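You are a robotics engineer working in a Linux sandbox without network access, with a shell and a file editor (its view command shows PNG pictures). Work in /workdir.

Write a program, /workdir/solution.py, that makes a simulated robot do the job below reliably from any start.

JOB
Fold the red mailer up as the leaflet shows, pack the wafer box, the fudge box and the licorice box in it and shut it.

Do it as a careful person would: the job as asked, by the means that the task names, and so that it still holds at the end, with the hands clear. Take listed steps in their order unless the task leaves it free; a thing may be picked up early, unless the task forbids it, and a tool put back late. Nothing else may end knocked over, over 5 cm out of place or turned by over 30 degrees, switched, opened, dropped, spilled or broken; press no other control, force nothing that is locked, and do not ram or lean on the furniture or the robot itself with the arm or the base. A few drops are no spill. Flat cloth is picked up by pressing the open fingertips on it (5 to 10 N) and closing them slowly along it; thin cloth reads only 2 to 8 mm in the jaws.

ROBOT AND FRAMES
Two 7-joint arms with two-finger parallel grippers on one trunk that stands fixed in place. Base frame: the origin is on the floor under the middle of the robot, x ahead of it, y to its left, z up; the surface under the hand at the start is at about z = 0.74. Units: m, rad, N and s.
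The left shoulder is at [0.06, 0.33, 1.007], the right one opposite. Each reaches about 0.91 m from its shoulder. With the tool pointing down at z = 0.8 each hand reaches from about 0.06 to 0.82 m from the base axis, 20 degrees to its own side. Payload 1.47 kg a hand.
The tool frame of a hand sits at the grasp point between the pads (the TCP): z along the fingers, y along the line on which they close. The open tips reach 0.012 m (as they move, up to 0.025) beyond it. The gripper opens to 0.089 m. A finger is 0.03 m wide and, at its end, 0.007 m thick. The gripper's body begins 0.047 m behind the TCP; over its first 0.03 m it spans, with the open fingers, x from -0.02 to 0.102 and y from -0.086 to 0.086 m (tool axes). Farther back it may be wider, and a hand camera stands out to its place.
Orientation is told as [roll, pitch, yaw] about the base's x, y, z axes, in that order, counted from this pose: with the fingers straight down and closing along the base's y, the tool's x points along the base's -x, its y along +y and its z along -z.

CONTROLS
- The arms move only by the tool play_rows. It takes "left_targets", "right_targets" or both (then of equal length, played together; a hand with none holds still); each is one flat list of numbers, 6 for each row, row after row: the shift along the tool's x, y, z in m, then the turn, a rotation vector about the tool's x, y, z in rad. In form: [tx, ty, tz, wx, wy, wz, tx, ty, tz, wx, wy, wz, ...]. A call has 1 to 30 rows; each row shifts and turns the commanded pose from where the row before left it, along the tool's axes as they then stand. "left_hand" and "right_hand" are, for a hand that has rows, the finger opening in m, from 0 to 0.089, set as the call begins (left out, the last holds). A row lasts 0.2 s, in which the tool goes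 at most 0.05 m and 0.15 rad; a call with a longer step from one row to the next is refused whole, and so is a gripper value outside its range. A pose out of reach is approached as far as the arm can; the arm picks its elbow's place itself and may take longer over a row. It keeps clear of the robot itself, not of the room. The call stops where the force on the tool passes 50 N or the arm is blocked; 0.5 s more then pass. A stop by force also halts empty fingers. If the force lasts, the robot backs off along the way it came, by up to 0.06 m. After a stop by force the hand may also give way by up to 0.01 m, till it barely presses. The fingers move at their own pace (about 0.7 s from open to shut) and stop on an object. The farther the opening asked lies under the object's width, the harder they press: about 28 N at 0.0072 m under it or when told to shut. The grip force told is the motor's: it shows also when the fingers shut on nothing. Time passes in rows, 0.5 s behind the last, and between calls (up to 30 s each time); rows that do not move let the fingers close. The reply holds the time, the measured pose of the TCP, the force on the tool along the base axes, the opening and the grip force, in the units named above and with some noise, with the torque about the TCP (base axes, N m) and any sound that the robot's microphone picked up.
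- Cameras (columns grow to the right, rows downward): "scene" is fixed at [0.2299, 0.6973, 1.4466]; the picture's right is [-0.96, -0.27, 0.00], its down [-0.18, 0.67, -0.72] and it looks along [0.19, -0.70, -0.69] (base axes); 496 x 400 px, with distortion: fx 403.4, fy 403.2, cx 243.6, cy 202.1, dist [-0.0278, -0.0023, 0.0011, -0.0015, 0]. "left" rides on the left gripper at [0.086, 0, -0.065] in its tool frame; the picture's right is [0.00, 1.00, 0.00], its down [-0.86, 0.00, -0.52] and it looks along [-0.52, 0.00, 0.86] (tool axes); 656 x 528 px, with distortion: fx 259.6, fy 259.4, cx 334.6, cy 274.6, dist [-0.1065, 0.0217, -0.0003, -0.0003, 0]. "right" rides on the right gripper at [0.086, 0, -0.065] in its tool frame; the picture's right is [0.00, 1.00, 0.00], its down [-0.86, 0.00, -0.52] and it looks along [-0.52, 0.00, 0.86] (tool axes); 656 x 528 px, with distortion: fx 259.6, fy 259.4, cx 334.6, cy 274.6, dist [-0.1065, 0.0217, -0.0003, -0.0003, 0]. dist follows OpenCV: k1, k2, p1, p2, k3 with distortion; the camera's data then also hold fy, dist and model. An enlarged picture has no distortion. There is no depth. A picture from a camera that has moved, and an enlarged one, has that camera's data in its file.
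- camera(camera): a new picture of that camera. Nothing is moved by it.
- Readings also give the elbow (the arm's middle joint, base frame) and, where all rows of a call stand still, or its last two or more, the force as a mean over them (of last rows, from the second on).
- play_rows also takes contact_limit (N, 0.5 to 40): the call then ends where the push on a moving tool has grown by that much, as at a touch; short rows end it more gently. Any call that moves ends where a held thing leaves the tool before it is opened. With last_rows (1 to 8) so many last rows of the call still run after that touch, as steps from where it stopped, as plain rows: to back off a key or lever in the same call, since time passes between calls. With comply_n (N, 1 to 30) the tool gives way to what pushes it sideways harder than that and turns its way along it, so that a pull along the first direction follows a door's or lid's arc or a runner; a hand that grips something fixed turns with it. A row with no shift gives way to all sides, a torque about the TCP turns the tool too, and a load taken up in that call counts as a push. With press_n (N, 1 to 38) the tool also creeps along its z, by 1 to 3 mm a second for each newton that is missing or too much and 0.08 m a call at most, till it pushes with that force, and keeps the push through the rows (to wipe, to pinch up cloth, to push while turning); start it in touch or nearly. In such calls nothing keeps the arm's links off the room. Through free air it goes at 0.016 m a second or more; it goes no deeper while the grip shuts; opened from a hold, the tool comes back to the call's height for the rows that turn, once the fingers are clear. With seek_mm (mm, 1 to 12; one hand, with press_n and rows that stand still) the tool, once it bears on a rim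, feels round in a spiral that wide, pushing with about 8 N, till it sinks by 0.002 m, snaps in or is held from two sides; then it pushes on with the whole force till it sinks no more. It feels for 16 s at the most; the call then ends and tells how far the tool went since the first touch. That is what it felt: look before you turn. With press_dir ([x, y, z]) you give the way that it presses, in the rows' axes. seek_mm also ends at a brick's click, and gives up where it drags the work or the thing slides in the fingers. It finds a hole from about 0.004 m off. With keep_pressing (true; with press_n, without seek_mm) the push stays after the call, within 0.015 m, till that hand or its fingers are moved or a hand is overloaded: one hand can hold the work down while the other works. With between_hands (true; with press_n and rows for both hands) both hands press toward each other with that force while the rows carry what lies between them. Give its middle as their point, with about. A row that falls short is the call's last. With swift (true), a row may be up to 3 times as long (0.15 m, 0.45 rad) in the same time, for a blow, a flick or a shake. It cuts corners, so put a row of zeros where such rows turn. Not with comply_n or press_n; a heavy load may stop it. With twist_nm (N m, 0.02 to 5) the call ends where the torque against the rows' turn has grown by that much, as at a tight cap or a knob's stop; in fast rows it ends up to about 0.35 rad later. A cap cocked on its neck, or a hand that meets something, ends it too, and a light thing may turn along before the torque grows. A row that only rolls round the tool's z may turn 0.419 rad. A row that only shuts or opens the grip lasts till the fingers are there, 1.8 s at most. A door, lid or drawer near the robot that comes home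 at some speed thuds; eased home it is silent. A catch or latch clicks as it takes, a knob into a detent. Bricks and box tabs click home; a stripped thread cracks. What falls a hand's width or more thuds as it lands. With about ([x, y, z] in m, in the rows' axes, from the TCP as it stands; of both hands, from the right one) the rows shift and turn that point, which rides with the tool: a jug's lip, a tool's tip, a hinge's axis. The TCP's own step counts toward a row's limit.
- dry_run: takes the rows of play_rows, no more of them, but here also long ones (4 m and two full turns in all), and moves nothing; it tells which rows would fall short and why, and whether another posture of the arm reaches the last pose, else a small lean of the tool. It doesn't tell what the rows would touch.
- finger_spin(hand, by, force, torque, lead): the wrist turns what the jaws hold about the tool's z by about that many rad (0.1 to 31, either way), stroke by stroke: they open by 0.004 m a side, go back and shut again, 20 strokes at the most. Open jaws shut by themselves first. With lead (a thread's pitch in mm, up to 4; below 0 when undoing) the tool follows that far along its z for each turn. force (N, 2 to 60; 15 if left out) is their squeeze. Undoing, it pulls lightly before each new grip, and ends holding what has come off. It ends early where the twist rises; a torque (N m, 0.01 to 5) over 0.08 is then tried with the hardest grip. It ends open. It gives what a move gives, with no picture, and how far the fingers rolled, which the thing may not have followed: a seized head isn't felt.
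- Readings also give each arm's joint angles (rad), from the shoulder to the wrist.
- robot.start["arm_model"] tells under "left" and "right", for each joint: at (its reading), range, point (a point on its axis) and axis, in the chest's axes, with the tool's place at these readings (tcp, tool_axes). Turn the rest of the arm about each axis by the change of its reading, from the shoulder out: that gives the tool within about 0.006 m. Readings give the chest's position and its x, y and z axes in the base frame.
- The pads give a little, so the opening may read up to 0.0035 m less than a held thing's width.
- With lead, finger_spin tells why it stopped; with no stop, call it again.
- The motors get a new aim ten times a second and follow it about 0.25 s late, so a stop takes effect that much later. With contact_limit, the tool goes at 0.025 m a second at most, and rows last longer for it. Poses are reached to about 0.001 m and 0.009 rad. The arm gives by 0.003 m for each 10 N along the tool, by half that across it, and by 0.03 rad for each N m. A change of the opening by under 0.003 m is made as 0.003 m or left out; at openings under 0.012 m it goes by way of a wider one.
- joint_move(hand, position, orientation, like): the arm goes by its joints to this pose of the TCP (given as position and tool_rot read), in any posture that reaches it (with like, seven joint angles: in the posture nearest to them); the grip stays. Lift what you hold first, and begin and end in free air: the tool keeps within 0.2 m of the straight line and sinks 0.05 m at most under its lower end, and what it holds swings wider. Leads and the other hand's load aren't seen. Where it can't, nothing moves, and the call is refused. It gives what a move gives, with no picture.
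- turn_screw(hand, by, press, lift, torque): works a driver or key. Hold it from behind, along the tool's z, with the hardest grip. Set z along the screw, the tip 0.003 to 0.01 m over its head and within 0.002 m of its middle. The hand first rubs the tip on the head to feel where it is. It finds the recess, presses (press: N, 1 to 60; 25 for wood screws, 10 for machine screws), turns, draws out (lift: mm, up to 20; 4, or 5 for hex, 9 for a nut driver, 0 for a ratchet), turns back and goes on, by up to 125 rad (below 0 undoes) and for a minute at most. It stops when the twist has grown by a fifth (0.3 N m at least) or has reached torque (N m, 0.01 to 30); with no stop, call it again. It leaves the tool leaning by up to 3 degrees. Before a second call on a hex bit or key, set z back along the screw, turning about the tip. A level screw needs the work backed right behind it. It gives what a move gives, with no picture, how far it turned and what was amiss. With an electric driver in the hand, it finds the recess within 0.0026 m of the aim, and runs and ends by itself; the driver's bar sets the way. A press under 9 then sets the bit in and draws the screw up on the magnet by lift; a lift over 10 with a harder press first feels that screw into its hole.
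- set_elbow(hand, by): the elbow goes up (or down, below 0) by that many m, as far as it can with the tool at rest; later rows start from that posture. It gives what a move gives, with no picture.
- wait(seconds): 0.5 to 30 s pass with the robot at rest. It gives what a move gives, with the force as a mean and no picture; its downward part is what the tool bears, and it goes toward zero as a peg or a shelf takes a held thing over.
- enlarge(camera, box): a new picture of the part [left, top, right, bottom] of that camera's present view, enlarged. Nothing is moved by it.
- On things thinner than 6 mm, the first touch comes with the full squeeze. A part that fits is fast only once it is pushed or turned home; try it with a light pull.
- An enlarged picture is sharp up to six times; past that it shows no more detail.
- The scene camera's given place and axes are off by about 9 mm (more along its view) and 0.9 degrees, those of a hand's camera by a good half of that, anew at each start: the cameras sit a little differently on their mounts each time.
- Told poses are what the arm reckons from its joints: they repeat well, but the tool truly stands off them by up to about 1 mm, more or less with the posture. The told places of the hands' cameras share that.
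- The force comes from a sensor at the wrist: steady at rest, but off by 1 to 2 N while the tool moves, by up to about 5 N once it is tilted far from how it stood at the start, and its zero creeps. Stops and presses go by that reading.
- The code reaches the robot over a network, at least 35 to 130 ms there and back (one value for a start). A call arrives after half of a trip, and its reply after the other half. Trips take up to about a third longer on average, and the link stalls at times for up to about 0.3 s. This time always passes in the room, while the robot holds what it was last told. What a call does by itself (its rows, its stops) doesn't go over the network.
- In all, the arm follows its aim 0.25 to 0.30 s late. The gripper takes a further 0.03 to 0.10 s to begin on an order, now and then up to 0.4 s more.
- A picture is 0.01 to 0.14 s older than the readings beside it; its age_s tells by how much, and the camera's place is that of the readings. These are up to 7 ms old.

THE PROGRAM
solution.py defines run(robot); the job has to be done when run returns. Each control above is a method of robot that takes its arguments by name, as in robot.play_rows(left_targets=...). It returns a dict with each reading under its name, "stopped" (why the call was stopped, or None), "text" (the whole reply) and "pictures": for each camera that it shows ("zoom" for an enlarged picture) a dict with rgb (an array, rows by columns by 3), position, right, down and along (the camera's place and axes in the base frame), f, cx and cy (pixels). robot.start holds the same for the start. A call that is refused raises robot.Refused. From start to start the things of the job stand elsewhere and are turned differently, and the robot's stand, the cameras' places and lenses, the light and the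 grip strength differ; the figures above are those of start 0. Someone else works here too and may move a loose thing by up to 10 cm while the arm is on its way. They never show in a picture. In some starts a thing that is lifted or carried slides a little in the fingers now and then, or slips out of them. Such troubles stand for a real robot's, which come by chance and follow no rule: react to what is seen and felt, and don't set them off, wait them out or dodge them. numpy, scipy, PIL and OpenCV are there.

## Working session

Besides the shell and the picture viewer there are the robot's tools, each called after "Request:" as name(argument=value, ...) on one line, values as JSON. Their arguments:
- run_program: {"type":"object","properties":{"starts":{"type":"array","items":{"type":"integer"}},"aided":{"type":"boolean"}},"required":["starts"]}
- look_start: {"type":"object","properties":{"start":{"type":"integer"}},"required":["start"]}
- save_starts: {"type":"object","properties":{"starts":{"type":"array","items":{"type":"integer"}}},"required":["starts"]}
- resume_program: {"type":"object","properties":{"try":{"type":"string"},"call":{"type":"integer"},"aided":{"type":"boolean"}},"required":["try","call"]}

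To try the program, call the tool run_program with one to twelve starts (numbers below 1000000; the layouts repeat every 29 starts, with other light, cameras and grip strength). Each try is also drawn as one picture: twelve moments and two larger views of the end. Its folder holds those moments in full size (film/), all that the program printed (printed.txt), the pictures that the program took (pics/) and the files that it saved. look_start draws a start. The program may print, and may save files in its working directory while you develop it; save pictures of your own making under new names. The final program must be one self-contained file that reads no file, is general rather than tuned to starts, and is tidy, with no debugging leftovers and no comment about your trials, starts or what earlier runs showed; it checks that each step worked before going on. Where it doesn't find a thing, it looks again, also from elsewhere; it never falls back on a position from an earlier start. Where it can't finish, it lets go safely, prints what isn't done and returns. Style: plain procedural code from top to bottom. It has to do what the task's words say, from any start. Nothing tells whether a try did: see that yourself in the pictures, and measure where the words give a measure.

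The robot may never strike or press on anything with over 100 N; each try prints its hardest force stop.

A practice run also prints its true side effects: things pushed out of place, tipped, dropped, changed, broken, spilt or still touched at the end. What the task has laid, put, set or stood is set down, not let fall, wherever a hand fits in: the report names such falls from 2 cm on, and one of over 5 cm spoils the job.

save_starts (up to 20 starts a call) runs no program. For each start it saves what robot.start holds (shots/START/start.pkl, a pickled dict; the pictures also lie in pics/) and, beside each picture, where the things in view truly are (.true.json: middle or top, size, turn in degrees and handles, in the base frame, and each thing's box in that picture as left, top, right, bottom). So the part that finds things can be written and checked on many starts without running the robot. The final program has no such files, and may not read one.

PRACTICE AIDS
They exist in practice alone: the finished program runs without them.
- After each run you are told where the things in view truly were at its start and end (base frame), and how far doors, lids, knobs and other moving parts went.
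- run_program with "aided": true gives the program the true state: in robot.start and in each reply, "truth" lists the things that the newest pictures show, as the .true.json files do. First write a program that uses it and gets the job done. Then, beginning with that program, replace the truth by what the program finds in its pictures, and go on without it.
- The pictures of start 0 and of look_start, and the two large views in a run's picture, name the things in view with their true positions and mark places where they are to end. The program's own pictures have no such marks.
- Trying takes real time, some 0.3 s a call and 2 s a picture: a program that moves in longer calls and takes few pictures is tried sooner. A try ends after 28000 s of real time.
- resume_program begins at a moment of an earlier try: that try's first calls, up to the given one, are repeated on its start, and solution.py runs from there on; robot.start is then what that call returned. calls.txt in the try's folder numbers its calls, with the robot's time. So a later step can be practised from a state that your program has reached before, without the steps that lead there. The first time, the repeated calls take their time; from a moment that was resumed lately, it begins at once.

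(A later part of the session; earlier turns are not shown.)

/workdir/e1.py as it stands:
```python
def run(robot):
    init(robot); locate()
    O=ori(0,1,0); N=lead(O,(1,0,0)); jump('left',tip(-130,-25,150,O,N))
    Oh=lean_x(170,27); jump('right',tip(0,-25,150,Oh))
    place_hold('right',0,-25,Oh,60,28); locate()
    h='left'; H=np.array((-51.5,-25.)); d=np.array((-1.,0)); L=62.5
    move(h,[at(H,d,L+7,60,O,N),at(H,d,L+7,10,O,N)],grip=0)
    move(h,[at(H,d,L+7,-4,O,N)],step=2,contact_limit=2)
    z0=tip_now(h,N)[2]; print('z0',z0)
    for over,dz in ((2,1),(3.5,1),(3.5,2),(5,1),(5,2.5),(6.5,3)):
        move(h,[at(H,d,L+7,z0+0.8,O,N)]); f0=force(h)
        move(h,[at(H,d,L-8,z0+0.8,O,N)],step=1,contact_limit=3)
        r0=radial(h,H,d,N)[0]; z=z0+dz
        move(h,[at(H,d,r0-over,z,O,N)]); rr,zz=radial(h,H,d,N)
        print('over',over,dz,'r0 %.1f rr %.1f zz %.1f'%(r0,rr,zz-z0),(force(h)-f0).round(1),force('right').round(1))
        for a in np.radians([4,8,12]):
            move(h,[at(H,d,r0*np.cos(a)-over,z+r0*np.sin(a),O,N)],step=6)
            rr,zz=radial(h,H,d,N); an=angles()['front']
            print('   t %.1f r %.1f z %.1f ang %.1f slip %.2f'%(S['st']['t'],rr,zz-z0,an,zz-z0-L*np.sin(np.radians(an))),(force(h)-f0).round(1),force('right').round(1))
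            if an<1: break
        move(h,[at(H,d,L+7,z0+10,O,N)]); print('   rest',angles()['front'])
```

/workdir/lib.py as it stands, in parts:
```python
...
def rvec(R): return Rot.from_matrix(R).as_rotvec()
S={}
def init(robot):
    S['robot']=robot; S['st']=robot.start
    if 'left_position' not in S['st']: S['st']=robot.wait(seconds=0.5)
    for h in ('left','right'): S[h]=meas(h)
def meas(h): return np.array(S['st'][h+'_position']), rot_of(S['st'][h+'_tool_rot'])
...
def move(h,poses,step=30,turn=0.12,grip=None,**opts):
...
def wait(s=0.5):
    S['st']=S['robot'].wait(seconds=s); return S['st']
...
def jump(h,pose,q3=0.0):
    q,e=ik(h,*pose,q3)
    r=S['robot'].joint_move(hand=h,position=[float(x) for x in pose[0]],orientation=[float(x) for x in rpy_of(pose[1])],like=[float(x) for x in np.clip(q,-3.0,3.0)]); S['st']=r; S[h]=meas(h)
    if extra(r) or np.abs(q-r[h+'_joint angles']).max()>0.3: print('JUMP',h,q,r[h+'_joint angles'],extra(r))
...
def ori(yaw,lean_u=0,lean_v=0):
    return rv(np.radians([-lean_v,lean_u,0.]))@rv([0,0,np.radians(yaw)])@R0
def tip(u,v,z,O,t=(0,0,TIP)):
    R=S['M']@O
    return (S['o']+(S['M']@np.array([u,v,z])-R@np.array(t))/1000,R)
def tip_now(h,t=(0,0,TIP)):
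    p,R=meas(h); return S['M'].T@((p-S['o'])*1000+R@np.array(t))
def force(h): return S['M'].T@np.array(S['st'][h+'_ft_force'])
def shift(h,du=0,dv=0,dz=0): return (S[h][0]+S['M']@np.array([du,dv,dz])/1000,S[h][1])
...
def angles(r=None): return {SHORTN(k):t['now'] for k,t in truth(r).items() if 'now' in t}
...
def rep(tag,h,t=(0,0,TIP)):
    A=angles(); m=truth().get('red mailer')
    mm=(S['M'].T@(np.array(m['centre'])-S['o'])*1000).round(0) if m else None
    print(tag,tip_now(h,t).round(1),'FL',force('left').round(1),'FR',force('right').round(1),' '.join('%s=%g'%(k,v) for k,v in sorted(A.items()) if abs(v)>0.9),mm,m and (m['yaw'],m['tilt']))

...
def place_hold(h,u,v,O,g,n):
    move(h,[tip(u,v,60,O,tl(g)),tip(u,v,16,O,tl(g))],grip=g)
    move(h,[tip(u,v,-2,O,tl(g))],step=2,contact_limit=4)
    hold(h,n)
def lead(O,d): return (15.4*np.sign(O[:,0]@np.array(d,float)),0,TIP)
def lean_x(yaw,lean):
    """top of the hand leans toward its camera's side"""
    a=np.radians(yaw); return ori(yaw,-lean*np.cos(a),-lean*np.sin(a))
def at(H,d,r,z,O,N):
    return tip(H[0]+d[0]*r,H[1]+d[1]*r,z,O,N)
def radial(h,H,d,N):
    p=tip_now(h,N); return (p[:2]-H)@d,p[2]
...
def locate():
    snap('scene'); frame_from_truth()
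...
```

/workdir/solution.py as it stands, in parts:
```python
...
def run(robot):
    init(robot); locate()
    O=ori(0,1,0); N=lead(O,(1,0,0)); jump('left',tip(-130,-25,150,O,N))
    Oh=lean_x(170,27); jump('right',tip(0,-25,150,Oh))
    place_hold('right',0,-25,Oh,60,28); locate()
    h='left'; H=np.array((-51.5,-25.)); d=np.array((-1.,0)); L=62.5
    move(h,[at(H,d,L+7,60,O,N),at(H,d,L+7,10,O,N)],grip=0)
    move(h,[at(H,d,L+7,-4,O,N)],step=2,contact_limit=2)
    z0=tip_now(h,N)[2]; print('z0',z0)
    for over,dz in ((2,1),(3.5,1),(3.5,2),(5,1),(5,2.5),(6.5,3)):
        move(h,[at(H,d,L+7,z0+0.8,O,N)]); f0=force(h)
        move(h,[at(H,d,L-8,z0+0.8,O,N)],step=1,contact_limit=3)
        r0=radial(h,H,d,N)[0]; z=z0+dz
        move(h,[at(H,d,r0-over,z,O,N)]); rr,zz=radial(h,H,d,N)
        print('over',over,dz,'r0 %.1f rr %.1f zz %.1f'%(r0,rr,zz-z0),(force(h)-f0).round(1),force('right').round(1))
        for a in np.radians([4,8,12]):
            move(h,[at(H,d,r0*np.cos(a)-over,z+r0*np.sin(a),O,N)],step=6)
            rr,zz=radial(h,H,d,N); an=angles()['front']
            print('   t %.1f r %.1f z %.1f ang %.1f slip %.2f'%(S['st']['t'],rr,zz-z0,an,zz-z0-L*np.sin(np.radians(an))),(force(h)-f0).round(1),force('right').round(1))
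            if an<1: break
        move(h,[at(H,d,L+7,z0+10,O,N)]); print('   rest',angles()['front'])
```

Request:
resume_program(try="017_start4", call=8, aided=true)

```text
start 4: the program ran to its end; ended at 83 s after 48 calls; force stops 0; side effects: treat box is still touched; picture: runs/034_start4/film.png
truly, at the start (base frame, m): red mailer middle [0.41, 0.077, 0.741], turned -91.0 degrees; wafer box middle [0.384, -0.244, 0.758], turned 83.0 degrees; red mailer inside top [0.414, 0.077, 0.743], turned -91.0 degrees; fudge box middle [0.469, -0.247, 0.759], turned 88.0 degrees; licorice box middle [0.554, -0.25, 0.758], turned 93.0 degrees; red mailer back wall middle [0.493, 0.075, 0.741], turned to -0.0 degrees (shut 90.0, open 0.0); treat board middle [0.469, -0.247, 0.744], turned 88.0 degrees; red mailer left back ear middle [0.495, 0.187, 0.741], turned to 0.0 degrees (shut 90.0, open 0.0); red mailer left outer wall middle [0.413, 0.202, 0.741], turned to -0.0 degrees (shut 90.0, open 0.0); red mailer lid middle [0.575, 0.073, 0.741], turned to -0.0 degrees (shut 90.0, open 0.0); red mailer front wall middle [0.328, 0.079, 0.741], turned to 0.0 degrees (shut 90.0, open 0.0); red mailer right back ear middle [0.489, -0.038, 0.741], turned to 0.0 degrees (shut 90.0, open 0.0); red mailer right outer wall middle [0.407, -0.048, 0.741], turned to -0.0 degrees (shut 90.0, open 0.0); red mailer left wall top middle [0.414, 0.237, 0.741], turned to -0.0 degrees (shut 90.0, open 0.0); red mailer left lid wing middle [0.577, 0.178, 0.741], turned to 0.0 degrees (shut 90.0, open 0.0); red mailer left front ear middle [0.331, 0.191, 0.741], turned to -0.0 degrees (shut 90.0, open 0.0)
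truly, at the end (base frame, m): red mailer middle [0.437, 0.142, 0.741], turned -93.0 degrees; wafer box middle [0.384, -0.244, 0.758], turned 83.0 degrees; red mailer inside top [0.441, 0.142, 0.743], turned -93.0 degrees; fudge box middle [0.469, -0.247, 0.759], turned 88.0 degrees; red mailer front wall middle [0.354, 0.147, 0.742], turned to 0.0 degrees (shut 90.0, open 0.0); red mailer back wall middle [0.52, 0.138, 0.742], turned to 0.0 degrees (shut 90.0, open 0.0); red mailer right outer wall middle [0.43, 0.017, 0.742], turned to 0.1 degrees (shut 90.0, open 0.0); red mailer right front ear middle [0.349, 0.034, 0.742], turned to 0.0 degrees (shut 90.0, open 0.0); red mailer right back ear middle [0.512, 0.025, 0.742], turned to 0.1 degrees (shut 90.0, open 0.0); red mailer right wall top middle [0.428, -0.017, 0.742], turned to 0.0 degrees (shut 90.0, open 0.0); red mailer left front ear middle [0.362, 0.259, 0.742], turned to 0.0 degrees (shut 90.0, open 0.0); red mailer left outer wall middle [0.444, 0.267, 0.742], turned to 0.1 degrees (shut 90.0, open 0.0); red mailer left back ear middle [0.525, 0.25, 0.742], turned to 0.1 degrees (shut 90.0, open 0.0); red mailer lid middle [0.601, 0.133, 0.742], turned to -0.0 degrees (shut 90.0, open 0.0); red mailer right inner wall middle [0.426, -0.051, 0.742], turned to -0.0 degrees (shut 90.0, open 0.0); red mailer right lid wing middle [0.595, 0.028, 0.742], turned to 0.0 degrees (shut 90.0, open 0.0)
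truly, parts that move: red mailer back wall turns from 90 (shut) to 0 (open) degrees: -0 at the start, -0 to -0 on the way, 0 at the end; red mailer left back ear turns from 90 (shut) to 0 (open) degrees: 0 at the start, 0 to 0.1 on the way, 0.1 at the end; red mailer left outer wall turns from 90 (shut) to 0 (open) degrees: -0 at the start, -0 to 0.1 on the way, 0.1 at the end; red mailer lid turns from 90 (shut) to 0 (open) degrees: -0 at the start, -0 to -0 on the way, -0 at the end; red mailer front wall turns from 90 (shut) to 0 (open) degrees: 0 at the start, 0 to 10.8 on the way, 0 at the end; red mailer right back ear turns from 90 (shut) to 0 (open) degrees: 0 at the start, 0 to 0.1 on the way, 0.1 at the end; red mailer right outer wall turns from 90 (shut) to 0 (open) degrees: -0 at the start, -0 to 0.1 on the way, 0.1 at the end; red mailer left wall top turns from 90 (shut) to 0 (open) degrees: -0 at the start, -0 to -0 on the way, 0 at the end
frame [0.433 0.141 0.74 ] -2.8
frame [0.434 0.141 0.74 ] -2.9
z0 0.31183396429145205
over 2 1 r0 63.2 rr 62.9 zz 0.6 [-5.1 -2.2  1.1] [-3.6 -3.3 32.1]
   t 43.7 r 62.9 z 4.5 ang 1.7 slip 2.69 [-2.8  0.2 -0.3] [-3.8 -3.5 32.5]
   t 44.6 r 59.7 z 8.9 ang 1.1 slip 7.73 [-0.1  0.2 -0.4] [-3.8 -3.3 32.4]
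   t 45.5 r 59.7 z 14.3 ang 1.1 slip 13.13 [-0.2 -0.  -0.1] [-3.5 -3.6 32.4]
   rest 1.1
over 3.5 1 r0 63.0 rr 62.8 zz 0.0 [-6.7 -1.5  2. ] [-3.3 -3.4 32.3]
   t 51.5 r 62.7 z 3.4 ang 3.4 slip -0.31 [-5.6 -2.5 -1.2] [-3.2 -3.2 32.1]
   t 52.3 r 62.0 z 7.3 ang 6.7 slip -0.01 [-5.4 -2.4 -1.7] [-3.2 -3.3 32.2]
   t 53.2 r 57.8 z 13.9 ang 0.1 slip 13.79 [-0.1 -0.2  0.1] [-3.3 -3.7 32.7]
   rest 0.1
over 3.5 2 r0 66.0 rr 62.8 zz 2.4 [-0.2 -0.1 -0.1] [-3.3 -3.1 32.2]
   t 58.4 r 62.6 z 6.8 ang 0.1 slip 6.71 [-0.5  0.2 -0.2] [-3.3 -3.2 32.2]
   rest 0.1
over 5 1 r0 62.6 rr 61.6 zz 0.7 [-7.9  0.3  4.2] [-2.9 -2.9 31.7]
   t 64.7 r 61.5 z 3.5 ang 2.6 slip 0.63 [-6.2 -0.9 -0.3] [-2.5 -2.7 31.4]
   t 65.8 r 61.1 z 8.1 ang 6.7 slip 0.77 [-5.7 -1.1 -1.3] [-2.4 -2.8 31.6]
   t 66.8 r 55.6 z 14.4 ang -0.0 slip 14.40 [ 0.  -0.2  0.4] [-2.9 -3.  31.8]
   rest 0.0
over 5 2.5 r0 61.7 rr 61.5 zz 1.1 [-8.1 -1.7  1.2] [-2.4 -2.5 31.2]
   t 73.1 r 61.6 z 4.2 ang 2.9 slip 1.08 [-7.5 -1.8 -0.7] [-2.4 -2.5 31.2]
   t 74.0 r 56.0 z 10.9 ang 0.8 slip 10.04 [ 0.  -0.2 -0.2] [-2.6 -2.7 31.5]
   rest 0.8
over 6.5 3 r0 61.8 rr 59.7 zz 0.6 [-8.4 -2.3 -0.1] [ 0.2 -1.3 28.3]
   t 80.4 r 59.6 z 4.5 ang 3.6 slip 0.61 [-7.8 -2.1 -1.1] [ 0.3 -1.1 27.8]
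   t 81.3 r 59.2 z 8.5 ang 7.4 slip 0.49 [-7.1 -1.5 -1.3] [ 0.3 -1.1 28.3]
   t 82.2 r 58.6 z 12.7 ang 10.8 slip 1.03 [-6.8 -1.1 -2.3] [ 0.2 -1.1 27.9]
   rest 0.0
```

```bash
cd /workdir && cat >> lib.py <<'E'
def first_lift(h,H,d,L,yaw,n=9,top=33):
    H=np.array(H,float); d=np.array(d,float); O=ori(yaw,-d[0],-d[1]); N=lead(O,[-d[0],-d[1],0])
    move(h,[at(H,d,L+7,60,O,N),at(H,d,L+7,10,O,N)],grip=0)
    move(h,[at(H,d,L+7,-4,O,N)],step=2,contact_limit=2)
    z0=tip_now(h,N)[2]
    move(h,[at(H,d,L+7,z0+0.6,O,N)]); f0=force(h)
    move(h,[at(H,d,L-8,z0+0.6,O,N)],step=1,contact_limit=3)
    r0=radial(h,H,d,N)[0]; S[h]=at(H,d,r0,z0+0.6,O,N)
    e=[float(x) for x in O.T@np.array([-d[0],-d[1],0])]
    move(h,[S[h]]*5+[at(H,d,r0*np.cos(a),z0+0.6+r0*np.sin(a),O,N) for a in np.radians(np.linspace(0,top,16)[1:])],press_n=n,press_dir=e)
    print('r0 %.1f z0 %.1f'%(r0,z0),f0.round(1)); rep('lifted',h,N)
    move(h,[at(H,d,L+10,z0+L*np.sin(np.radians(top)),O,N)]); rep('released',h,N)
    return z0,O,N
E
python3 - <<'E'
s=open('/workdir/runs/032_start4/solution.py').read()
s=s[s.index('def endpos'):].replace("tip(8,-25,150,Oh)","tip(0,-25,150,Oh)").replace("place_hold('right',8,-25,Oh,60,35)","place_hold('right',0,-25,Oh,60,30)").replace("63,0,n=14","62.5,0,n=9")
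open('/workdir/e1.py','w').write(s)
E
cat lib.py e1.py > solution.py
```

```text
(no output)
```

Request:
resume_program(try="017_start4", call=8, aided=true)

```text
start 4: the program ran to its end; ended at 47 s after 13 calls; force stops 0; side effects: treat box is still touched; picture: runs/035_start4/film.png
truly, at the start (base frame, m): red mailer middle [0.41, 0.077, 0.741], turned -91.0 degrees; wafer box middle [0.384, -0.244, 0.758], turned 83.0 degrees; red mailer inside top [0.414, 0.077, 0.743], turned -91.0 degrees; fudge box middle [0.469, -0.247, 0.759], turned 88.0 degrees; licorice box middle [0.554, -0.25, 0.758], turned 93.0 degrees; red mailer back wall middle [0.493, 0.075, 0.741], turned to -0.0 degrees (shut 90.0, open 0.0); treat board middle [0.469, -0.247, 0.744], turned 88.0 degrees; red mailer left back ear middle [0.495, 0.187, 0.741], turned to 0.0 degrees (shut 90.0, open 0.0); red mailer left outer wall middle [0.413, 0.202, 0.741], turned to -0.0 degrees (shut 90.0, open 0.0); red mailer lid middle [0.575, 0.073, 0.741], turned to -0.0 degrees (shut 90.0, open 0.0); red mailer front wall middle [0.328, 0.079, 0.741], turned to 0.0 degrees (shut 90.0, open 0.0); red mailer right back ear middle [0.489, -0.038, 0.741], turned to 0.0 degrees (shut 90.0, open 0.0); red mailer right outer wall middle [0.407, -0.048, 0.741], turned to -0.0 degrees (shut 90.0, open 0.0); red mailer left wall top middle [0.414, 0.237, 0.741], turned to -0.0 degrees (shut 90.0, open 0.0); red mailer left lid wing middle [0.577, 0.178, 0.741], turned to 0.0 degrees (shut 90.0, open 0.0); red mailer left front ear middle [0.331, 0.191, 0.741], turned to -0.0 degrees (shut 90.0, open 0.0)
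truly, at the end (base frame, m): red mailer middle [0.435, 0.142, 0.741], turned -93.0 degrees; wafer box middle [0.384, -0.244, 0.758], turned 83.0 degrees; red mailer inside top [0.439, 0.141, 0.743], turned -93.0 degrees; fudge box middle [0.469, -0.247, 0.759], turned 88.0 degrees; red mailer back wall middle [0.518, 0.138, 0.742], turned to 0.0 degrees (shut 90.0, open 0.0); red mailer front wall middle [0.352, 0.146, 0.742], turned to 0.0 degrees (shut 90.0, open 0.0); red mailer right outer wall middle [0.429, 0.017, 0.742], turned to 0.0 degrees (shut 90.0, open 0.0); red mailer right back ear middle [0.511, 0.025, 0.742], turned to 0.0 degrees (shut 90.0, open 0.0); red mailer right front ear middle [0.348, 0.033, 0.742], turned to 0.0 degrees (shut 90.0, open 0.0); red mailer right wall top middle [0.427, -0.018, 0.742], turned to 0.0 degrees (shut 90.0, open 0.0); red mailer left outer wall middle [0.441, 0.266, 0.742], turned to 0.1 degrees (shut 90.0, open 0.0); red mailer left front ear middle [0.359, 0.258, 0.742], turned to 0.0 degrees (shut 90.0, open 0.0); red mailer left back ear middle [0.522, 0.25, 0.742], turned to 0.0 degrees (shut 90.0, open 0.0); red mailer lid middle [0.599, 0.134, 0.742], turned to -0.0 degrees (shut 90.0, open 0.0); red mailer right inner wall middle [0.426, -0.052, 0.742], turned to -0.0 degrees (shut 90.0, open 0.0); red mailer right lid wing middle [0.594, 0.029, 0.742], turned to 0.0 degrees (shut 90.0, open 0.0)
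truly, parts that move: red mailer back wall turns from 90 (shut) to 0 (open) degrees: -0 at the start, -0 to -0 on the way, 0 at the end; red mailer left back ear turns from 90 (shut) to 0 (open) degrees: 0 at the start, 0 to 0 on the way, 0 at the end; red mailer left outer wall turns from 90 (shut) to 0 (open) degrees: -0 at the start, -0 to 0.1 on the way, 0.1 at the end; red mailer lid turns from 90 (shut) to 0 (open) degrees: -0 at the start, -0 to -0 on the way, -0 at the end; red mailer front wall turns from 90 (shut) to 0 (open) degrees: 0 at the start, 0 to 0.1 on the way, 0 at the end; red mailer right back ear turns from 90 (shut) to 0 (open) degrees: 0 at the start, 0 to 0 on the way, 0 at the end; red mailer right outer wall turns from 90 (shut) to 0 (open) degrees: -0 at the start, -0 to -0 on the way, 0 at the end; red mailer left wall top turns from 90 (shut) to 0 (open) degrees: -0 at the start, -0 to -0 on the way, 0 at the end
frame [0.433 0.141 0.74 ] -2.8
frame [0.434 0.141 0.74 ] -2.9
r0 63.0 z0 0.4 [-0.3  0.4  0.1]
lifted [-81.1 -24.2  35.7] FL [-0.4  0.2 -0.1] FR [-2.1 -2.5 32.5]  [1. 1. 1.] (-93.0, 0)
released [-123.5  -25.5   34.2] FL [-0.5  0.4  0.2] FR [-1.9 -2.7 32.5]  [1. 1. 1.] (-93.0, 0)
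```

```bash
cd /workdir && cat > e1.py <<'E'
def run(robot):
    init(robot); locate()
    O=ori(0,1,0); N=lead(O,(1,0,0)); jump('left',tip(-130,-25,150,O,N))
    Oh=lean_x(170,27); jump('right',tip(0,-25,150,Oh))
    place_hold('right',0,-25,Oh,60,30); locate()
    h='left'; H=np.array((-51.5,-25.)); d=np.array((-1.,0)); L=62.5
    move(h,[at(H,d,L+7,60,O,N),at(H,d,L+7,10,O,N)],grip=0)
    move(h,[at(H,d,L+7,-4,O,N)],step=2,contact_limit=2)
    z0=tip_now(h,N)[2]; print('z0',z0)
    e=[float(x) for x in O.T@np.array([-d[0],-d[1],0])]
    def pr(tag):
        rr,zz=radial(h,H,d,N); an=angles()['front']
        print('   %s t %.1f r %.1f z %.1f ang %.1f slip %.2f'%(tag,S['st']['t'],rr,zz-z0,an,zz-z0-L*np.sin(np.radians(an))),(force(h)).round(1),force('right').round(1))
        return rr
    for n,dz,top,rows in ((8,0.6,0,0),(8,-0.5,0,0),(8,0.6,6,4),(8,-0.5,6,4),(8,-0.5,12,6),(10,-0.5,12,6),(10,-1.5,12,3)):
        print(n,dz,top)
        move(h,[at(H,d,L+7,z0+0.8,O,N)]); pr('free')
        move(h,[at(H,d,L-8,z0+0.8,O,N)],step=1,contact_limit=3)
        r0=pr('touch'); move(h,[at(H,d,r0,z0+dz,O,N)]); pr('down')
        move(h,[S[h]]*5+[at(H,d,r0*np.cos(a),z0+dz+r0*np.sin(a),O,N) for a in np.radians(np.linspace(0,top,rows+1)[1:])],press_n=n,press_dir=e); pr('pressed')
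        wait(0.5); pr('wait')
        move(h,[shift(h,du=-3,dz=4),at(H,d,L+7,z0+10,O,N)]); print('   rest',angles()['front'])
E
cat lib.py e1.py > solution.py
```

```text
(no output)
```

Request:
resume_program(try="017_start4", call=8, aided=true)

```text
start 4: the program ran to its end; ended at 97 s after 51 calls; force stops 0; side effects: treat box is still touched; picture: runs/036_start4/film.png
truly, at the start (base frame, m): red mailer middle [0.41, 0.077, 0.741], turned -91.0 degrees; wafer box middle [0.384, -0.244, 0.758], turned 83.0 degrees; red mailer inside top [0.414, 0.077, 0.743], turned -91.0 degrees; fudge box middle [0.469, -0.247, 0.759], turned 88.0 degrees; licorice box middle [0.554, -0.25, 0.758], turned 93.0 degrees; red mailer back wall middle [0.493, 0.075, 0.741], turned to -0.0 degrees (shut 90.0, open 0.0); treat board middle [0.469, -0.247, 0.744], turned 88.0 degrees; red mailer left back ear middle [0.495, 0.187, 0.741], turned to 0.0 degrees (shut 90.0, open 0.0); red mailer left outer wall middle [0.413, 0.202, 0.741], turned to -0.0 degrees (shut 90.0, open 0.0); red mailer lid middle [0.575, 0.073, 0.741], turned to -0.0 degrees (shut 90.0, open 0.0); red mailer front wall middle [0.328, 0.079, 0.741], turned to 0.0 degrees (shut 90.0, open 0.0); red mailer right back ear middle [0.489, -0.038, 0.741], turned to 0.0 degrees (shut 90.0, open 0.0); red mailer right outer wall middle [0.407, -0.048, 0.741], turned to -0.0 degrees (shut 90.0, open 0.0); red mailer left wall top middle [0.414, 0.237, 0.741], turned to -0.0 degrees (shut 90.0, open 0.0); red mailer left lid wing middle [0.577, 0.178, 0.741], turned to 0.0 degrees (shut 90.0, open 0.0); red mailer left front ear middle [0.331, 0.191, 0.741], turned to -0.0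 degrees (shut 90.0, open 0.0)
truly, at the end (base frame, m): red mailer middle [0.436, 0.142, 0.741], turned -93.0 degrees; wafer box middle [0.384, -0.244, 0.758], turned 83.0 degrees; red mailer inside top [0.44, 0.142, 0.743], turned -93.0 degrees; fudge box middle [0.469, -0.247, 0.759], turned 88.0 degrees; red mailer front wall middle [0.353, 0.146, 0.741], turned to 0.0 degrees (shut 90.0, open 0.0); red mailer back wall middle [0.519, 0.138, 0.742], turned to 0.0 degrees (shut 90.0, open 0.0); red mailer right outer wall middle [0.43, 0.017, 0.742], turned to 0.1 degrees (shut 90.0, open 0.0); red mailer right front ear middle [0.349, 0.033, 0.742], turned to 0.0 degrees (shut 90.0, open 0.0); red mailer right back ear middle [0.512, 0.026, 0.742], turned to 0.1 degrees (shut 90.0, open 0.0); red mailer right wall top middle [0.428, -0.018, 0.742], turned to -0.0 degrees (shut 90.0, open 0.0); red mailer left front ear middle [0.36, 0.258, 0.742], turned to 0.0 degrees (shut 90.0, open 0.0); red mailer left outer wall middle [0.442, 0.267, 0.742], turned to 0.1 degrees (shut 90.0, open 0.0); red mailer left back ear middle [0.523, 0.25, 0.742], turned to 0.0 degrees (shut 90.0, open 0.0); red mailer lid middle [0.6, 0.134, 0.742], turned to -0.0 degrees (shut 90.0, open 0.0); red mailer right inner wall middle [0.427, -0.052, 0.742], turned to -0.0 degrees (shut 90.0, open 0.0); red mailer right lid wing middle [0.595, 0.029, 0.742], turned to 0.0 degrees (shut 90.0, open 0.0)
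truly, parts that move: red mailer back wall turns from 90 (shut) to 0 (open) degrees: -0 at the start, -0 to -0 on the way, 0 at the end; red mailer left back ear turns from 90 (shut) to 0 (open) degrees: 0 at the start, 0 to 0 on the way, 0 at the end; red mailer left outer wall turns from 90 (shut) to 0 (open) degrees: -0 at the start, -0 to 0.2 on the way, 0.1 at the end; red mailer lid turns from 90 (shut) to 0 (open) degrees: -0 at the start, -0 to -0 on the way, -0 at the end; red mailer front wall turns from 90 (shut) to 0 (open) degrees: 0 at the start, 0 to 9.4 on the way, 0 at the end; red mailer right back ear turns from 90 (shut) to 0 (open) degrees: 0 at the start, 0 to 0.1 on the way, 0.1 at the end; red mailer right outer wall turns from 90 (shut) to 0 (open) degrees: -0 at the start, -0 to 0.1 on the way, 0.1 at the end; red mailer left wall top turns from 90 (shut) to 0 (open) degrees: -0 at the start, -0 to -0 on the way, 0 at the end
-3.1 33.4]
   touch t 49.0 r 62.8 z 0.7 ang 0.8 slip -0.17 [-0.7 -0.   0.1] [-3.1 -3.3 33.4]
   down t 49.9 r 62.8 z -0.1 ang 0.7 slip -0.86 [-0.7 -0.1  0.1] [-2.9 -3.4 33.3]
   pressed t 51.6 r 62.7 z -0.3 ang 0.6 slip -0.95 [-8.4 -1.   2.9] [-2.8 -2.8 33.2]
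   wait t 52.7 r 62.7 z -0.3 ang 0.6 slip -0.95 [-8.5 -1.   3. ] [-3.  -2.9 33.1]
   rest 1.2
8 0.6 6
   free t 54.6 r 66.3 z 0.4 ang 1.2 slip -0.90 [-0.4  0.1  0.2] [-3.1 -3.3 33.4]
   touch t 56.8 r 62.7 z 0.2 ang 0.3 slip -0.12 [-0.3  0.1  0. ] [-2.9 -2.9 33.7]
   down t 57.6 r 62.6 z 1.6 ang 0.4 slip 1.14 [-2.2  0.4  0.3] [-3.1 -3.1 33.5]
   pressed t 60.1 r 62.2 z 5.8 ang 4.2 slip 1.18 [-7.4 -1.4 -0.7] [-2.7 -2.6 33.2]
   wait t 61.2 r 58.3 z 7.5 ang 1.0 slip 6.38 [-0.6  0.2  0.1] [-3.  -3.  33.3]
   rest 1.0
8 -0.5 6
   free t 63.2 r 65.9 z 2.3 ang 1.0 slip 1.24 [-0.4  0.1  0.4] [-3.  -3.  33.2]
   touch t 65.2 r 62.7 z 2.8 ang 0.4 slip 2.31 [-0.4  0.1  0. ] [-3.  -3.1 33.4]
   down t 66.1 r 62.4 z -0.4 ang 0.0 slip -0.40 [-2.4  0.8  1.9] [-3.  -2.9 33.1]
   pressed t 68.5 r 62.2 z 3.8 ang 3.7 slip -0.26 [-7.1 -2.  -0.9] [-2.7 -2.9 33.1]
   wait t 69.7 r 62.2 z 3.9 ang 3.7 slip -0.16 [-7.1 -2.  -0.8] [-2.7 -2.8 33.2]
   rest 0.6
8 -0.5 12
   free t 71.6 r 65.7 z 2.5 ang 0.6 slip 1.83 [-0.4  0.4  0.4] [-2.8 -2.8 33.3]
   touch t 73.6 r 62.6 z 1.9 ang 0.4 slip 1.44 [-0.4  0.3  0.3] [-2.7 -2.9 33.4]
   down t 74.5 r 62.1 z 0.1 ang -0.0 slip 0.06 [-1.6 -0.1  0.5] [-2.6 -2.7 33.2]
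   pressed t 77.3 r 61.1 z 10.9 ang 9.4 slip 0.66 [-6.5 -0.5 -1.1] [-2.6 -2.8 33.1]
   wait t 78.5 r 61.1 z 10.9 ang 9.4 slip 0.66 [-6.4 -0.6 -1.4] [-2.5 -2.8 33.1]
   rest 0.0
10 -0.5 12
   free t 80.5 r 65.1 z 3.2 ang 0.0 slip 3.17 [-0.5  0.3  0.4] [-2.4 -2.7 33.3]
   touch t 82.5 r 62.0 z 2.7 ang 0.0 slip 2.68 [-0.6  0.4  0.1] [-2.4 -2.9 33.2]
   down t 83.4 r 62.4 z 0.4 ang -0.0 slip 0.37 [-1.9 -0.6  0.6] [-2.4 -2.8 33. ]
   pressed t 86.2 r 59.4 z 10.6 ang 9.1 slip 0.69 [-6.8 -1.  -1.7] [-0.7 -2.1 31.7]
   wait t 87.4 r 59.4 z 10.6 ang 9.1 slip 0.69 [-6.6 -0.8 -1.8] [-0.7 -2.1 31.7]
   rest 0.0
10 -1.5 12
   free t 89.3 r 65.8 z 2.9 ang 0.0 slip 2.93 [-0.4  0.2  0.3] [-1.1 -2.6 31.9]
   touch t 91.5 r 59.9 z 3.0 ang 0.0 slip 3.04 [-0.4  0.3  0.3] [-1.1 -2.5 31.8]
   down t 92.4 r 59.1 z 2.4 ang -0.0 slip 2.41 [-3.  -1.3  8.5] [-0.8 -2.1 31.7]
   pressed t 94.6 r 48.5 z 11.5 ang 0.0 slip 11.54 [-0.7  0.3  0.1] [-1.  -2.6 31.5]
   wait t 95.8 r 48.6 z 11.3 ang 0.0 slip 11.34 [-0.7  0.2 -0.1] [-0.9 -2.2 31.6]
   rest 0.0
```

```bash
cd /workdir && cat >> lib.py <<'E'
def first_lift(h,H,d,L,yaw,n=10,top=33):
    H=np.array(H,float); d=np.array(d,float); O=ori(yaw,-d[0],-d[1]); N=lead(O,[-d[0],-d[1],0])
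    move(h,[at(H,d,L+6,60,O,N),at(H,d,L+6,10,O,N)],grip=0)
    move(h,[at(H,d,L+6,-4,O,N)],step=2,contact_limit=2)
    z0=tip_now(h,N)[2]
    e=np.array([-d[0],-d[1],-0.12]); e=[float(x) for x in O.T@e/np.linalg.norm(e)]
    move(h,[at(H,d,L+6,z0-0.8,O,N)]+[at(H,d,L+3,z0-0.8,O,N)]*10,press_n=n,press_dir=e)
    r0,z=radial(h,H,d,N); print('r0 %.1f z0 %.1f z %.1f'%(r0,z0,z),force(h).round(1)); S[h]=at(H,d,r0,z0-1,O,N)
    e=[float(x) for x in O.T@np.array([-d[0],-d[1],0])]
    move(h,[at(H,d,L*np.cos(a)+r0-L,z0+L*np.sin(a),O,N) for a in np.radians(np.linspace(0,top,16))],press_n=n,press_dir=e)
    rep('lifted',h,N)
    move(h,[at(H,d,L+16,z0+L*np.sin(np.radians(top)),O,N)]); S[h]=meas(h); rep('released',h,N)
    return z0,O,N
E
python3 - <<'E'
s=open('/workdir/runs/035_start4/solution.py').read()
s=s[s.index('def endpos'):].replace("62.5,0,n=9","62.5,0,n=10").replace("Oh,60,30)","Oh,60,28)")
open('/workdir/e1.py','w').write(s)
E
cat lib.py e1.py > solution.py
```

```text
(no output)
```

Request:
resume_program(try="017_start4", call=8, aided=true)

```text
start 4: the program ran to its end; ended at 46 s after 12 calls; force stops 0; side effects: treat box is still touched; picture: runs/037_start4/film.png
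truly, at the start (base frame, m): red mailer middle [0.41, 0.077, 0.741], turned -91.0 degrees; wafer box middle [0.384, -0.244, 0.758], turned 83.0 degrees; red mailer inside top [0.414, 0.077, 0.743], turned -91.0 degrees; fudge box middle [0.469, -0.247, 0.759], turned 88.0 degrees; licorice box middle [0.554, -0.25, 0.758], turned 93.0 degrees; red mailer back wall middle [0.493, 0.075, 0.741], turned to -0.0 degrees (shut 90.0, open 0.0); treat board middle [0.469, -0.247, 0.744], turned 88.0 degrees; red mailer left back ear middle [0.495, 0.187, 0.741], turned to 0.0 degrees (shut 90.0, open 0.0); red mailer left outer wall middle [0.413, 0.202, 0.741], turned to -0.0 degrees (shut 90.0, open 0.0); red mailer lid middle [0.575, 0.073, 0.741], turned to -0.0 degrees (shut 90.0, open 0.0); red mailer front wall middle [0.328, 0.079, 0.741], turned to 0.0 degrees (shut 90.0, open 0.0); red mailer right back ear middle [0.489, -0.038, 0.741], turned to 0.0 degrees (shut 90.0, open 0.0); red mailer right outer wall middle [0.407, -0.048, 0.741], turned to -0.0 degrees (shut 90.0, open 0.0); red mailer left wall top middle [0.414, 0.237, 0.741], turned to -0.0 degrees (shut 90.0, open 0.0); red mailer left lid wing middle [0.577, 0.178, 0.741], turned to 0.0 degrees (shut 90.0, open 0.0); red mailer left front ear middle [0.331, 0.191, 0.741], turned to -0.0 degrees (shut 90.0, open 0.0)
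truly, at the end (base frame, m): red mailer middle [0.436, 0.142, 0.741], turned -93.0 degrees; wafer box middle [0.384, -0.244, 0.758], turned 83.0 degrees; red mailer inside top [0.44, 0.142, 0.743], turned -93.0 degrees; fudge box middle [0.469, -0.247, 0.759], turned 88.0 degrees; red mailer back wall middle [0.519, 0.138, 0.742], turned to 0.0 degrees (shut 90.0, open 0.0); red mailer front wall middle [0.353, 0.146, 0.742], turned to 0.1 degrees (shut 90.0, open 0.0); red mailer right outer wall middle [0.429, 0.017, 0.742], turned to 0.1 degrees (shut 90.0, open 0.0); red mailer right back ear middle [0.511, 0.025, 0.742], turned to 0.0 degrees (shut 90.0, open 0.0); red mailer right front ear middle [0.349, 0.034, 0.742], turned to 0.0 degrees (shut 90.0, open 0.0); red mailer right wall top middle [0.428, -0.018, 0.742], turned to 0.0 degrees (shut 90.0, open 0.0); red mailer left outer wall middle [0.443, 0.267, 0.742], turned to 0.2 degrees (shut 90.0, open 0.0); red mailer lid middle [0.6, 0.133, 0.742], turned to -0.0 degrees (shut 90.0, open 0.0); red mailer left back ear middle [0.523, 0.25, 0.742], turned to 0.0 degrees (shut 90.0, open 0.0); red mailer left front ear middle [0.361, 0.259, 0.742], turned to 0.0 degrees (shut 90.0, open 0.0); red mailer right inner wall middle [0.426, -0.051, 0.742], turned to -0.0 degrees (shut 90.0, open 0.0); red mailer right lid wing middle [0.595, 0.028, 0.742], turned to 0.0 degrees (shut 90.0, open 0.0)
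truly, parts that move: red mailer back wall turns from 90 (shut) to 0 (open) degrees: -0 at the start, -0 to -0 on the way, 0 at the end; red mailer left back ear turns from 90 (shut) to 0 (open) degrees: 0 at the start, 0 to 0 on the way, 0 at the end; red mailer left outer wall turns from 90 (shut) to 0 (open) degrees: -0 at the start, -0 to 0.2 on the way, 0.2 at the end; red mailer lid turns from 90 (shut) to 0 (open) degrees: -0 at the start, -0 to -0 on the way, -0 at the end; red mailer front wall turns from 90 (shut) to 0 (open) degrees: 0 at the start, 0 to 0.1 on the way, 0.1 at the end; red mailer right back ear turns from 90 (shut) to 0 (open) degrees: 0 at the start, 0 to 0 on the way, 0 at the end; red mailer right outer wall turns from 90 (shut) to 0 (open) degrees: -0 at the start, -0 to 0.1 on the way, 0.1 at the end; red mailer left wall top turns from 90 (shut) to 0 (open) degrees: -0 at the start, -0 to -0 on the way, 0 at the end
frame [0.433 0.141 0.74 ] -2.8
frame [0.434 0.141 0.74 ] -2.9
r0 62.9 z0 0.4 z 0.2 [-8.6 -0.7  7. ]
lifted [-80.3 -24.5  34. ] FL [-0.5  0.1  0.1] FR [-1.1 -1.7 29.5]  [2. 1. 1.] (-93.0, 0)
released [-129.7  -24.1   33.7] FL [0.1 0.3 0.1] FR [-1.1 -2.  29.6]  [2. 1. 1.] (-93.0, 0)
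```

```bash
cd /workdir && cat >> lib.py <<'E'
def first_lift(h,H,d,L,yaw,n=10,top=33,dz=-0.7):
    H=np.array(H,float); d=np.array(d,float); O=ori(yaw,-d[0],-d[1]); N=lead(O,[-d[0],-d[1],0])
    move(h,[at(H,d,L+6,40,O,N),at(H,d,L+6,8,O,N)],grip=0)
    move(h,[at(H,d,L+6,-6,O,N)],step=2,contact_limit=2)
    z0=tip_now(h,N)[2]
    move(h,[at(H,d,L+6,z0+0.8,O,N)])
    move(h,[at(H,d,L-8,z0+0.8,O,N)],step=1,contact_limit=3)
    r0,z1=radial(h,H,d,N); move(h,[at(H,d,r0,z0+dz,O,N)]); z2=radial(h,H,d,N)[1]; f2=force(h)
    e=[float(x) for x in O.T@np.array([-d[0],-d[1],0])]
    move(h,[S[h]]*5+[at(H,d,L*np.cos(a)+r0-L,z0+dz+L*np.sin(a),O,N) for a in np.radians(np.linspace(0,top,int(top/2)+1)[1:])],press_n=n,press_dir=e)
    print('r0 %.1f z0 %.1f z1 %.1f z2 %.1f'%(r0,z0,z1-z0,z2-z0),f2.round(1),end=' '); rep('lifted',h,N); ok=force(h)[:2]@d>3
    move(h,[shift(h,10*d[0],10*d[1],3),at(H,d,L+16,z0+L*np.sin(np.radians(top))+3,O,N)]); S[h]=meas(h)
    return z0,O,N,ok
E
cat > e1.py <<'E'
def run(robot):
    init(robot); locate()
    O=ori(0,1,0); N=lead(O,(1,0,0)); jump('left',tip(-130,-25,150,O,N))
    Oh=lean_x(170,27); jump('right',tip(0,-25,150,Oh))
    place_hold('right',0,-25,Oh,60,28)
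    for n,dz in ((8,-.7),(9,-.7),(10,-.7),(9,-1.2),(9,-1.2),(9,-0.2),(9,-0.2),(11,-.7)):
        locate(); first_lift('left',(-51.5,-25),(-1,0),62.5,0,n,12,dz)
    locate(); first_lift('left',(-51.5,-25),(-1,0),62.5,0,10,34,-0.7); print(angles()['front'])
E
cat lib.py e1.py > solution.py
```

```text
(no output)
```

Request:
resume_program(try="017_start4", call=8, aided=true)

```text
start 4: the program ran to its end; ended at 142 s after 78 calls; force stops 0; side effects: treat box is still touched; picture: runs/038_start4/film.png
truly, at the start (base frame, m): red mailer middle [0.41, 0.077, 0.741], turned -91.0 degrees; wafer box middle [0.384, -0.244, 0.758], turned 83.0 degrees; red mailer inside top [0.414, 0.077, 0.743], turned -91.0 degrees; fudge box middle [0.469, -0.247, 0.759], turned 88.0 degrees; licorice box middle [0.554, -0.25, 0.758], turned 93.0 degrees; red mailer back wall middle [0.493, 0.075, 0.741], turned to -0.0 degrees (shut 90.0, open 0.0); treat board middle [0.469, -0.247, 0.744], turned 88.0 degrees; red mailer left back ear middle [0.495, 0.187, 0.741], turned to 0.0 degrees (shut 90.0, open 0.0); red mailer left outer wall middle [0.413, 0.202, 0.741], turned to -0.0 degrees (shut 90.0, open 0.0); red mailer lid middle [0.575, 0.073, 0.741], turned to -0.0 degrees (shut 90.0, open 0.0); red mailer front wall middle [0.328, 0.079, 0.741], turned to 0.0 degrees (shut 90.0, open 0.0); red mailer right back ear middle [0.489, -0.038, 0.741], turned to 0.0 degrees (shut 90.0, open 0.0); red mailer right outer wall middle [0.407, -0.048, 0.741], turned to -0.0 degrees (shut 90.0, open 0.0); red mailer left wall top middle [0.414, 0.237, 0.741], turned to -0.0 degrees (shut 90.0, open 0.0); red mailer left lid wing middle [0.577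, 0.178, 0.741], turned to 0.0 degrees (shut 90.0, open 0.0); red mailer left front ear middle [0.331, 0.191, 0.741], turned to -0.0 degrees (shut 90.0, open 0.0)
truly, at the end (base frame, m): red mailer middle [0.439, 0.143, 0.741], turned -94.0 degrees; wafer box middle [0.384, -0.244, 0.758], turned 83.0 degrees; red mailer inside top [0.443, 0.143, 0.743], turned -94.0 degrees; fudge box middle [0.469, -0.247, 0.759], turned 88.0 degrees; red mailer back wall middle [0.522, 0.138, 0.742], turned to 0.0 degrees (shut 90.0, open 0.0); red mailer front wall middle [0.356, 0.148, 0.742], turned to 0.2 degrees (shut 90.0, open 0.0); red mailer right outer wall middle [0.431, 0.018, 0.742], turned to 0.1 degrees (shut 90.0, open 0.0); red mailer right back ear middle [0.513, 0.026, 0.742], turned to 0.1 degrees (shut 90.0, open 0.0); red mailer right front ear middle [0.351, 0.036, 0.742], turned to 0.0 degrees (shut 90.0, open 0.0); red mailer right wall top middle [0.429, -0.016, 0.742], turned to -0.0 degrees (shut 90.0, open 0.0); red mailer left outer wall middle [0.447, 0.268, 0.742], turned to 0.5 degrees (shut 90.0, open 0.0); red mailer lid middle [0.603, 0.133, 0.742], turned to -0.0 degrees (shut 90.0, open 0.0); red mailer left back ear middle [0.527, 0.25, 0.742], turned to 0.0 degrees (shut 90.0, open 0.0); red mailer left front ear middle [0.365, 0.261, 0.742], turned to 0.0 degrees (shut 90.0, open 0.0); red mailer right inner wall middle [0.427, -0.05, 0.742], turned to -0.0 degrees (shut 90.0, open 0.0); red mailer right lid wing middle [0.596, 0.028, 0.742], turned to 0.0 degrees (shut 90.0, open 0.0)
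truly, parts that move: red mailer back wall turns from 90 (shut) to 0 (open) degrees: -0 at the start, -0 to -0 on the way, 0 at the end; red mailer left back ear turns from 90 (shut) to 0 (open) degrees: 0 at the start, 0 to 0 on the way, 0 at the end; red mailer left outer wall turns from 90 (shut) to 0 (open) degrees: -0 at the start, -0 to 0.6 on the way, 0.5 at the end; red mailer lid turns from 90 (shut) to 0 (open) degrees: -0 at the start, -0 to -0 on the way, -0 at the end; red mailer front wall turns from 90 (shut) to 0 (open) degrees: 0 at the start, 0 to 9.7 on the way, 0.2 at the end; red mailer right back ear turns from 90 (shut) to 0 (open) degrees: 0 at the start, 0 to 0.1 on the way, 0.1 at the end; red mailer right outer wall turns from 90 (shut) to 0 (open) degrees: -0 at the start, -0 to 0.1 on the way, 0.1 at the end; red mailer left wall top turns from 90 (shut) to 0 (open) degrees: -0 at the start, -0 to -0 on the way, 0 at the end
frame [0.433 0.141 0.74 ] -2.8
frame [0.434 0.141 0.74 ] -2.9
r0 62.8 z0 0.4 z1 0.8 z2 -0.2 [-0.7  2.   2.4] lifted [-112.9  -24.6    9.6] FL [-7.  -0.7 -1.2] FR [-2.3 -2.5 30.6] front=8.4 [-0.  1.  1.] (-93.0, 0)
frame [0.434 0.142 0.74 ] -2.8
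r0 62.0 z0 -0.2 z1 1.0 z2 0.4 [-2.4 -0.7  3.7] lifted [-112.1  -24.     9.6] FL [-9.  -2.5 -0.7] FR [-1.2 -1.7 30.9] front=8.3 [1. 0. 1.] (-93.0, 0)
frame [0.435 0.142 0.74 ] -3.1
r0 62.1 z0 0.2 z1 0.9 z2 -0.1 [-2.9 -1.2  3.3] lifted [-112.   -23.9    9.3] FL [-9.1 -2.4 -1.2] FR [-1.  -1.6 29.1] front=7.9 [2. 0. 1.] (-93.0, 0)
frame [0.437 0.142 0.74 ] -3.2
r0 63.1 z0 0.1 z1 1.1 z2 0.0 [-3.8  1.2  6.5] lifted [-112.8  -24.2    8.8] FL [-8.  -1.3 -0.7] FR [-0.5 -1.3 30.4] front=7.4 [1. 1. 1.] (-93.0, 0)
frame [0.438 0.143 0.74 ] -3.2
r0 63.1 z0 0.2 z1 0.2 z2 0.0 [-0.5  0.5  0.3] lifted [-113.4  -25.1    9.4] FL [-8.7 -2.4 -1.2] FR [-0.1 -1.5 30. ] front=8.7 [0. 0. 1.] (-93.0, 0)
frame [0.438 0.143 0.74 ] -3.2
r0 63.0 z0 0.2 z1 0.6 z2 -0.1 [-0.4  0.2  0.5] lifted [-113.6  -24.7    9.7] FL [-9.2 -2.7 -1.4] FR [-0.1 -1.5 30.1] front=8.9 [0. 0. 1.] (-93.0, 0)
frame [0.438 0.143 0.74 ] -3.2
r0 62.7 z0 0.1 z1 0.5 z2 -0.0 [-2.2 -0.4  1.6] lifted [-113.3  -24.8   10.6] FL [-8.9 -1.8 -1.4] FR [-0.  -1.5 30. ] front=9.7 [0. 0. 1.] (-93.0, 0)
frame [0.438 0.143 0.74 ] -3.1
r0 62.8 z0 -0.0 z1 1.4 z2 0.2 [-2.1  1.7  5. ] lifted [-112.7  -24.4    8.9] FL [-9.9 -2.4 -1.3] FR [ 0.8 -0.8 29.1] front=7.7 [1. 0. 1.] (-94.0, 0)
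frame [0.439 0.143 0.74 ] -3.7
r0 62.7 z0 -0.0 z1 0.4 z2 0.1 [-0.6  0.3  1.6] lifted [-76.1 -24.8  34.6] FL [-0.5 -0.   0.6] FR [ 1.1 -0.7 28.9]  [0. 0. 1.] (-94.0, 0)
0.2
```

```bash
cd /workdir && cat runs/038*/printed.txt | cut -c1-200
```

```text
frame [0.433 0.141 0.74 ] -2.8
frame [0.434 0.141 0.74 ] -2.9
r0 62.8 z0 0.4 z1 0.8 z2 -0.2 [-0.7  2.   2.4] lifted [-112.9  -24.6    9.6] FL [-7.  -0.7 -1.2] FR [-2.3 -2.5 30.6] front=8.4 [-0.  1.  1.] (-93.0, 0)
frame [0.434 0.142 0.74 ] -2.8
r0 62.0 z0 -0.2 z1 1.0 z2 0.4 [-2.4 -0.7  3.7] lifted [-112.1  -24.     9.6] FL [-9.  -2.5 -0.7] FR [-1.2 -1.7 30.9] front=8.3 [1. 0. 1.] (-93.0, 0)
frame [0.435 0.142 0.74 ] -3.1
r0 62.1 z0 0.2 z1 0.9 z2 -0.1 [-2.9 -1.2  3.3] lifted [-112.   -23.9    9.3] FL [-9.1 -2.4 -1.2] FR [-1.  -1.6 29.1] front=7.9 [2. 0. 1.] (-93.0, 0)
frame [0.437 0.142 0.74 ] -3.2
r0 63.1 z0 0.1 z1 1.1 z2 0.0 [-3.8  1.2  6.5] lifted [-112.8  -24.2    8.8] FL [-8.  -1.3 -0.7] FR [-0.5 -1.3 30.4] front=7.4 [1. 1. 1.] (-93.0, 0)
frame [0.438 0.143 0.74 ] -3.2
r0 63.1 z0 0.2 z1 0.2 z2 0.0 [-0.5  0.5  0.3] lifted [-113.4  -25.1    9.4] FL [-8.7 -2.4 -1.2] FR [-0.1 -1.5 30. ] front=8.7 [0. 0. 1.] (-93.0, 0)
frame [0.438 0.143 0.74 ] -3.2
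r0 63.0 z0 0.2 z1 0.6 z2 -0.1 [-0.4  0.2  0.5] lifted [-113.6  -24.7    9.7] FL [-9.2 -2.7 -1.4] FR [-0.1 -1.5 30.1] front=8.9 [0. 0. 1.] (-93.0, 0)
frame [0.438 0.143 0.74 ] -3.2
r0 62.7 z0 0.1 z1 0.5 z2 -0.0 [-2.2 -0.4  1.6] lifted [-113.3  -24.8   10.6] FL [-8.9 -1.8 -1.4] FR [-0.  -1.5 30. ] front=9.7 [0. 0. 1.] (-93.0, 0)
frame [0.438 0.143 0.74 ] -3.1
r0 62.8 z0 -0.0 z1 1.4 z2 0.2 [-2.1  1.7  5. ] lifted [-112.7  -24.4    8.9] FL [-9.9 -2.4 -1.3] FR [ 0.8 -0.8 29.1] front=7.7 [1. 0. 1.] (-94.0, 0)
frame [0.439 0.143 0.74 ] -3.7
r0 62.7 z0 -0.0 z1 0.4 z2 0.1 [-0.6  0.3  1.6] lifted [-76.1 -24.8  34.6] FL [-0.5 -0.   0.6] FR [ 1.1 -0.7 28.9]  [0. 0. 1.] (-94.0, 0)
0.2
```

```bash
cd /workdir && cat > e1.py <<'E'
def run(robot):
    init(robot); locate()
    O=ori(0,1,0); N=lead(O,(1,0,0)); jump('left',tip(-130,-25,150,O,N))
    Oh=lean_x(170,27); jump('right',tip(0,-25,150,Oh))
    place_hold('right',0,-25,Oh,60,28); locate()
    h='left'; H=np.array((-51.5,-25.)); d=np.array((-1.,0)); L=62.5; dz=-0.5; n=10
    move(h,[at(H,d,L+6,40,O,N),at(H,d,L+6,8,O,N)],grip=0)
    move(h,[at(H,d,L+6,-6,O,N)],step=2,contact_limit=2)
    z0=tip_now(h,N)[2]
    move(h,[at(H,d,L+6,z0+0.8,O,N)])
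    move(h,[at(H,d,L-8,z0+0.8,O,N)],step=1,contact_limit=3)
    r0,z1=radial(h,H,d,N); move(h,[at(H,d,r0,z0+dz,O,N)])
    e=[float(x) for x in O.T@np.array([-d[0],-d[1],0])]
    P=lambda a:at(H,d,L*np.cos(np.radians(a))+r0-L,z0+dz+L*np.sin(np.radians(a)),O,N)
    move(h,[S[h]]*5,press_n=n,press_dir=e)
    for a in range(0,36,2):
        S[h]=P(a); move(h,[P(a+2)],press_n=n,press_dir=e)
        rr,zz=radial(h,H,d,N); A=angles(); an=A['front']; f=force(h); t=np.radians(an)
        print('%d r %.1f z %.1f ang %.1f slip %.2f'%(a+2,rr,zz-z0,an,zz-z0-L*np.sin(t)),f.round(1),'ratio %.2f'%((-f[2]*np.cos(t)-f[0]*np.sin(t))/(-f[0]*np.cos(t)+f[2]*np.sin(t))),force('right').round(1),A['back'],np.degrees(rvec(meas(h)[1]@(S['M']@O).T)).round(1))
        if a>6 and an<2: break
E
cat lib.py e1.py > solution.py
```

```text
(no output)
```

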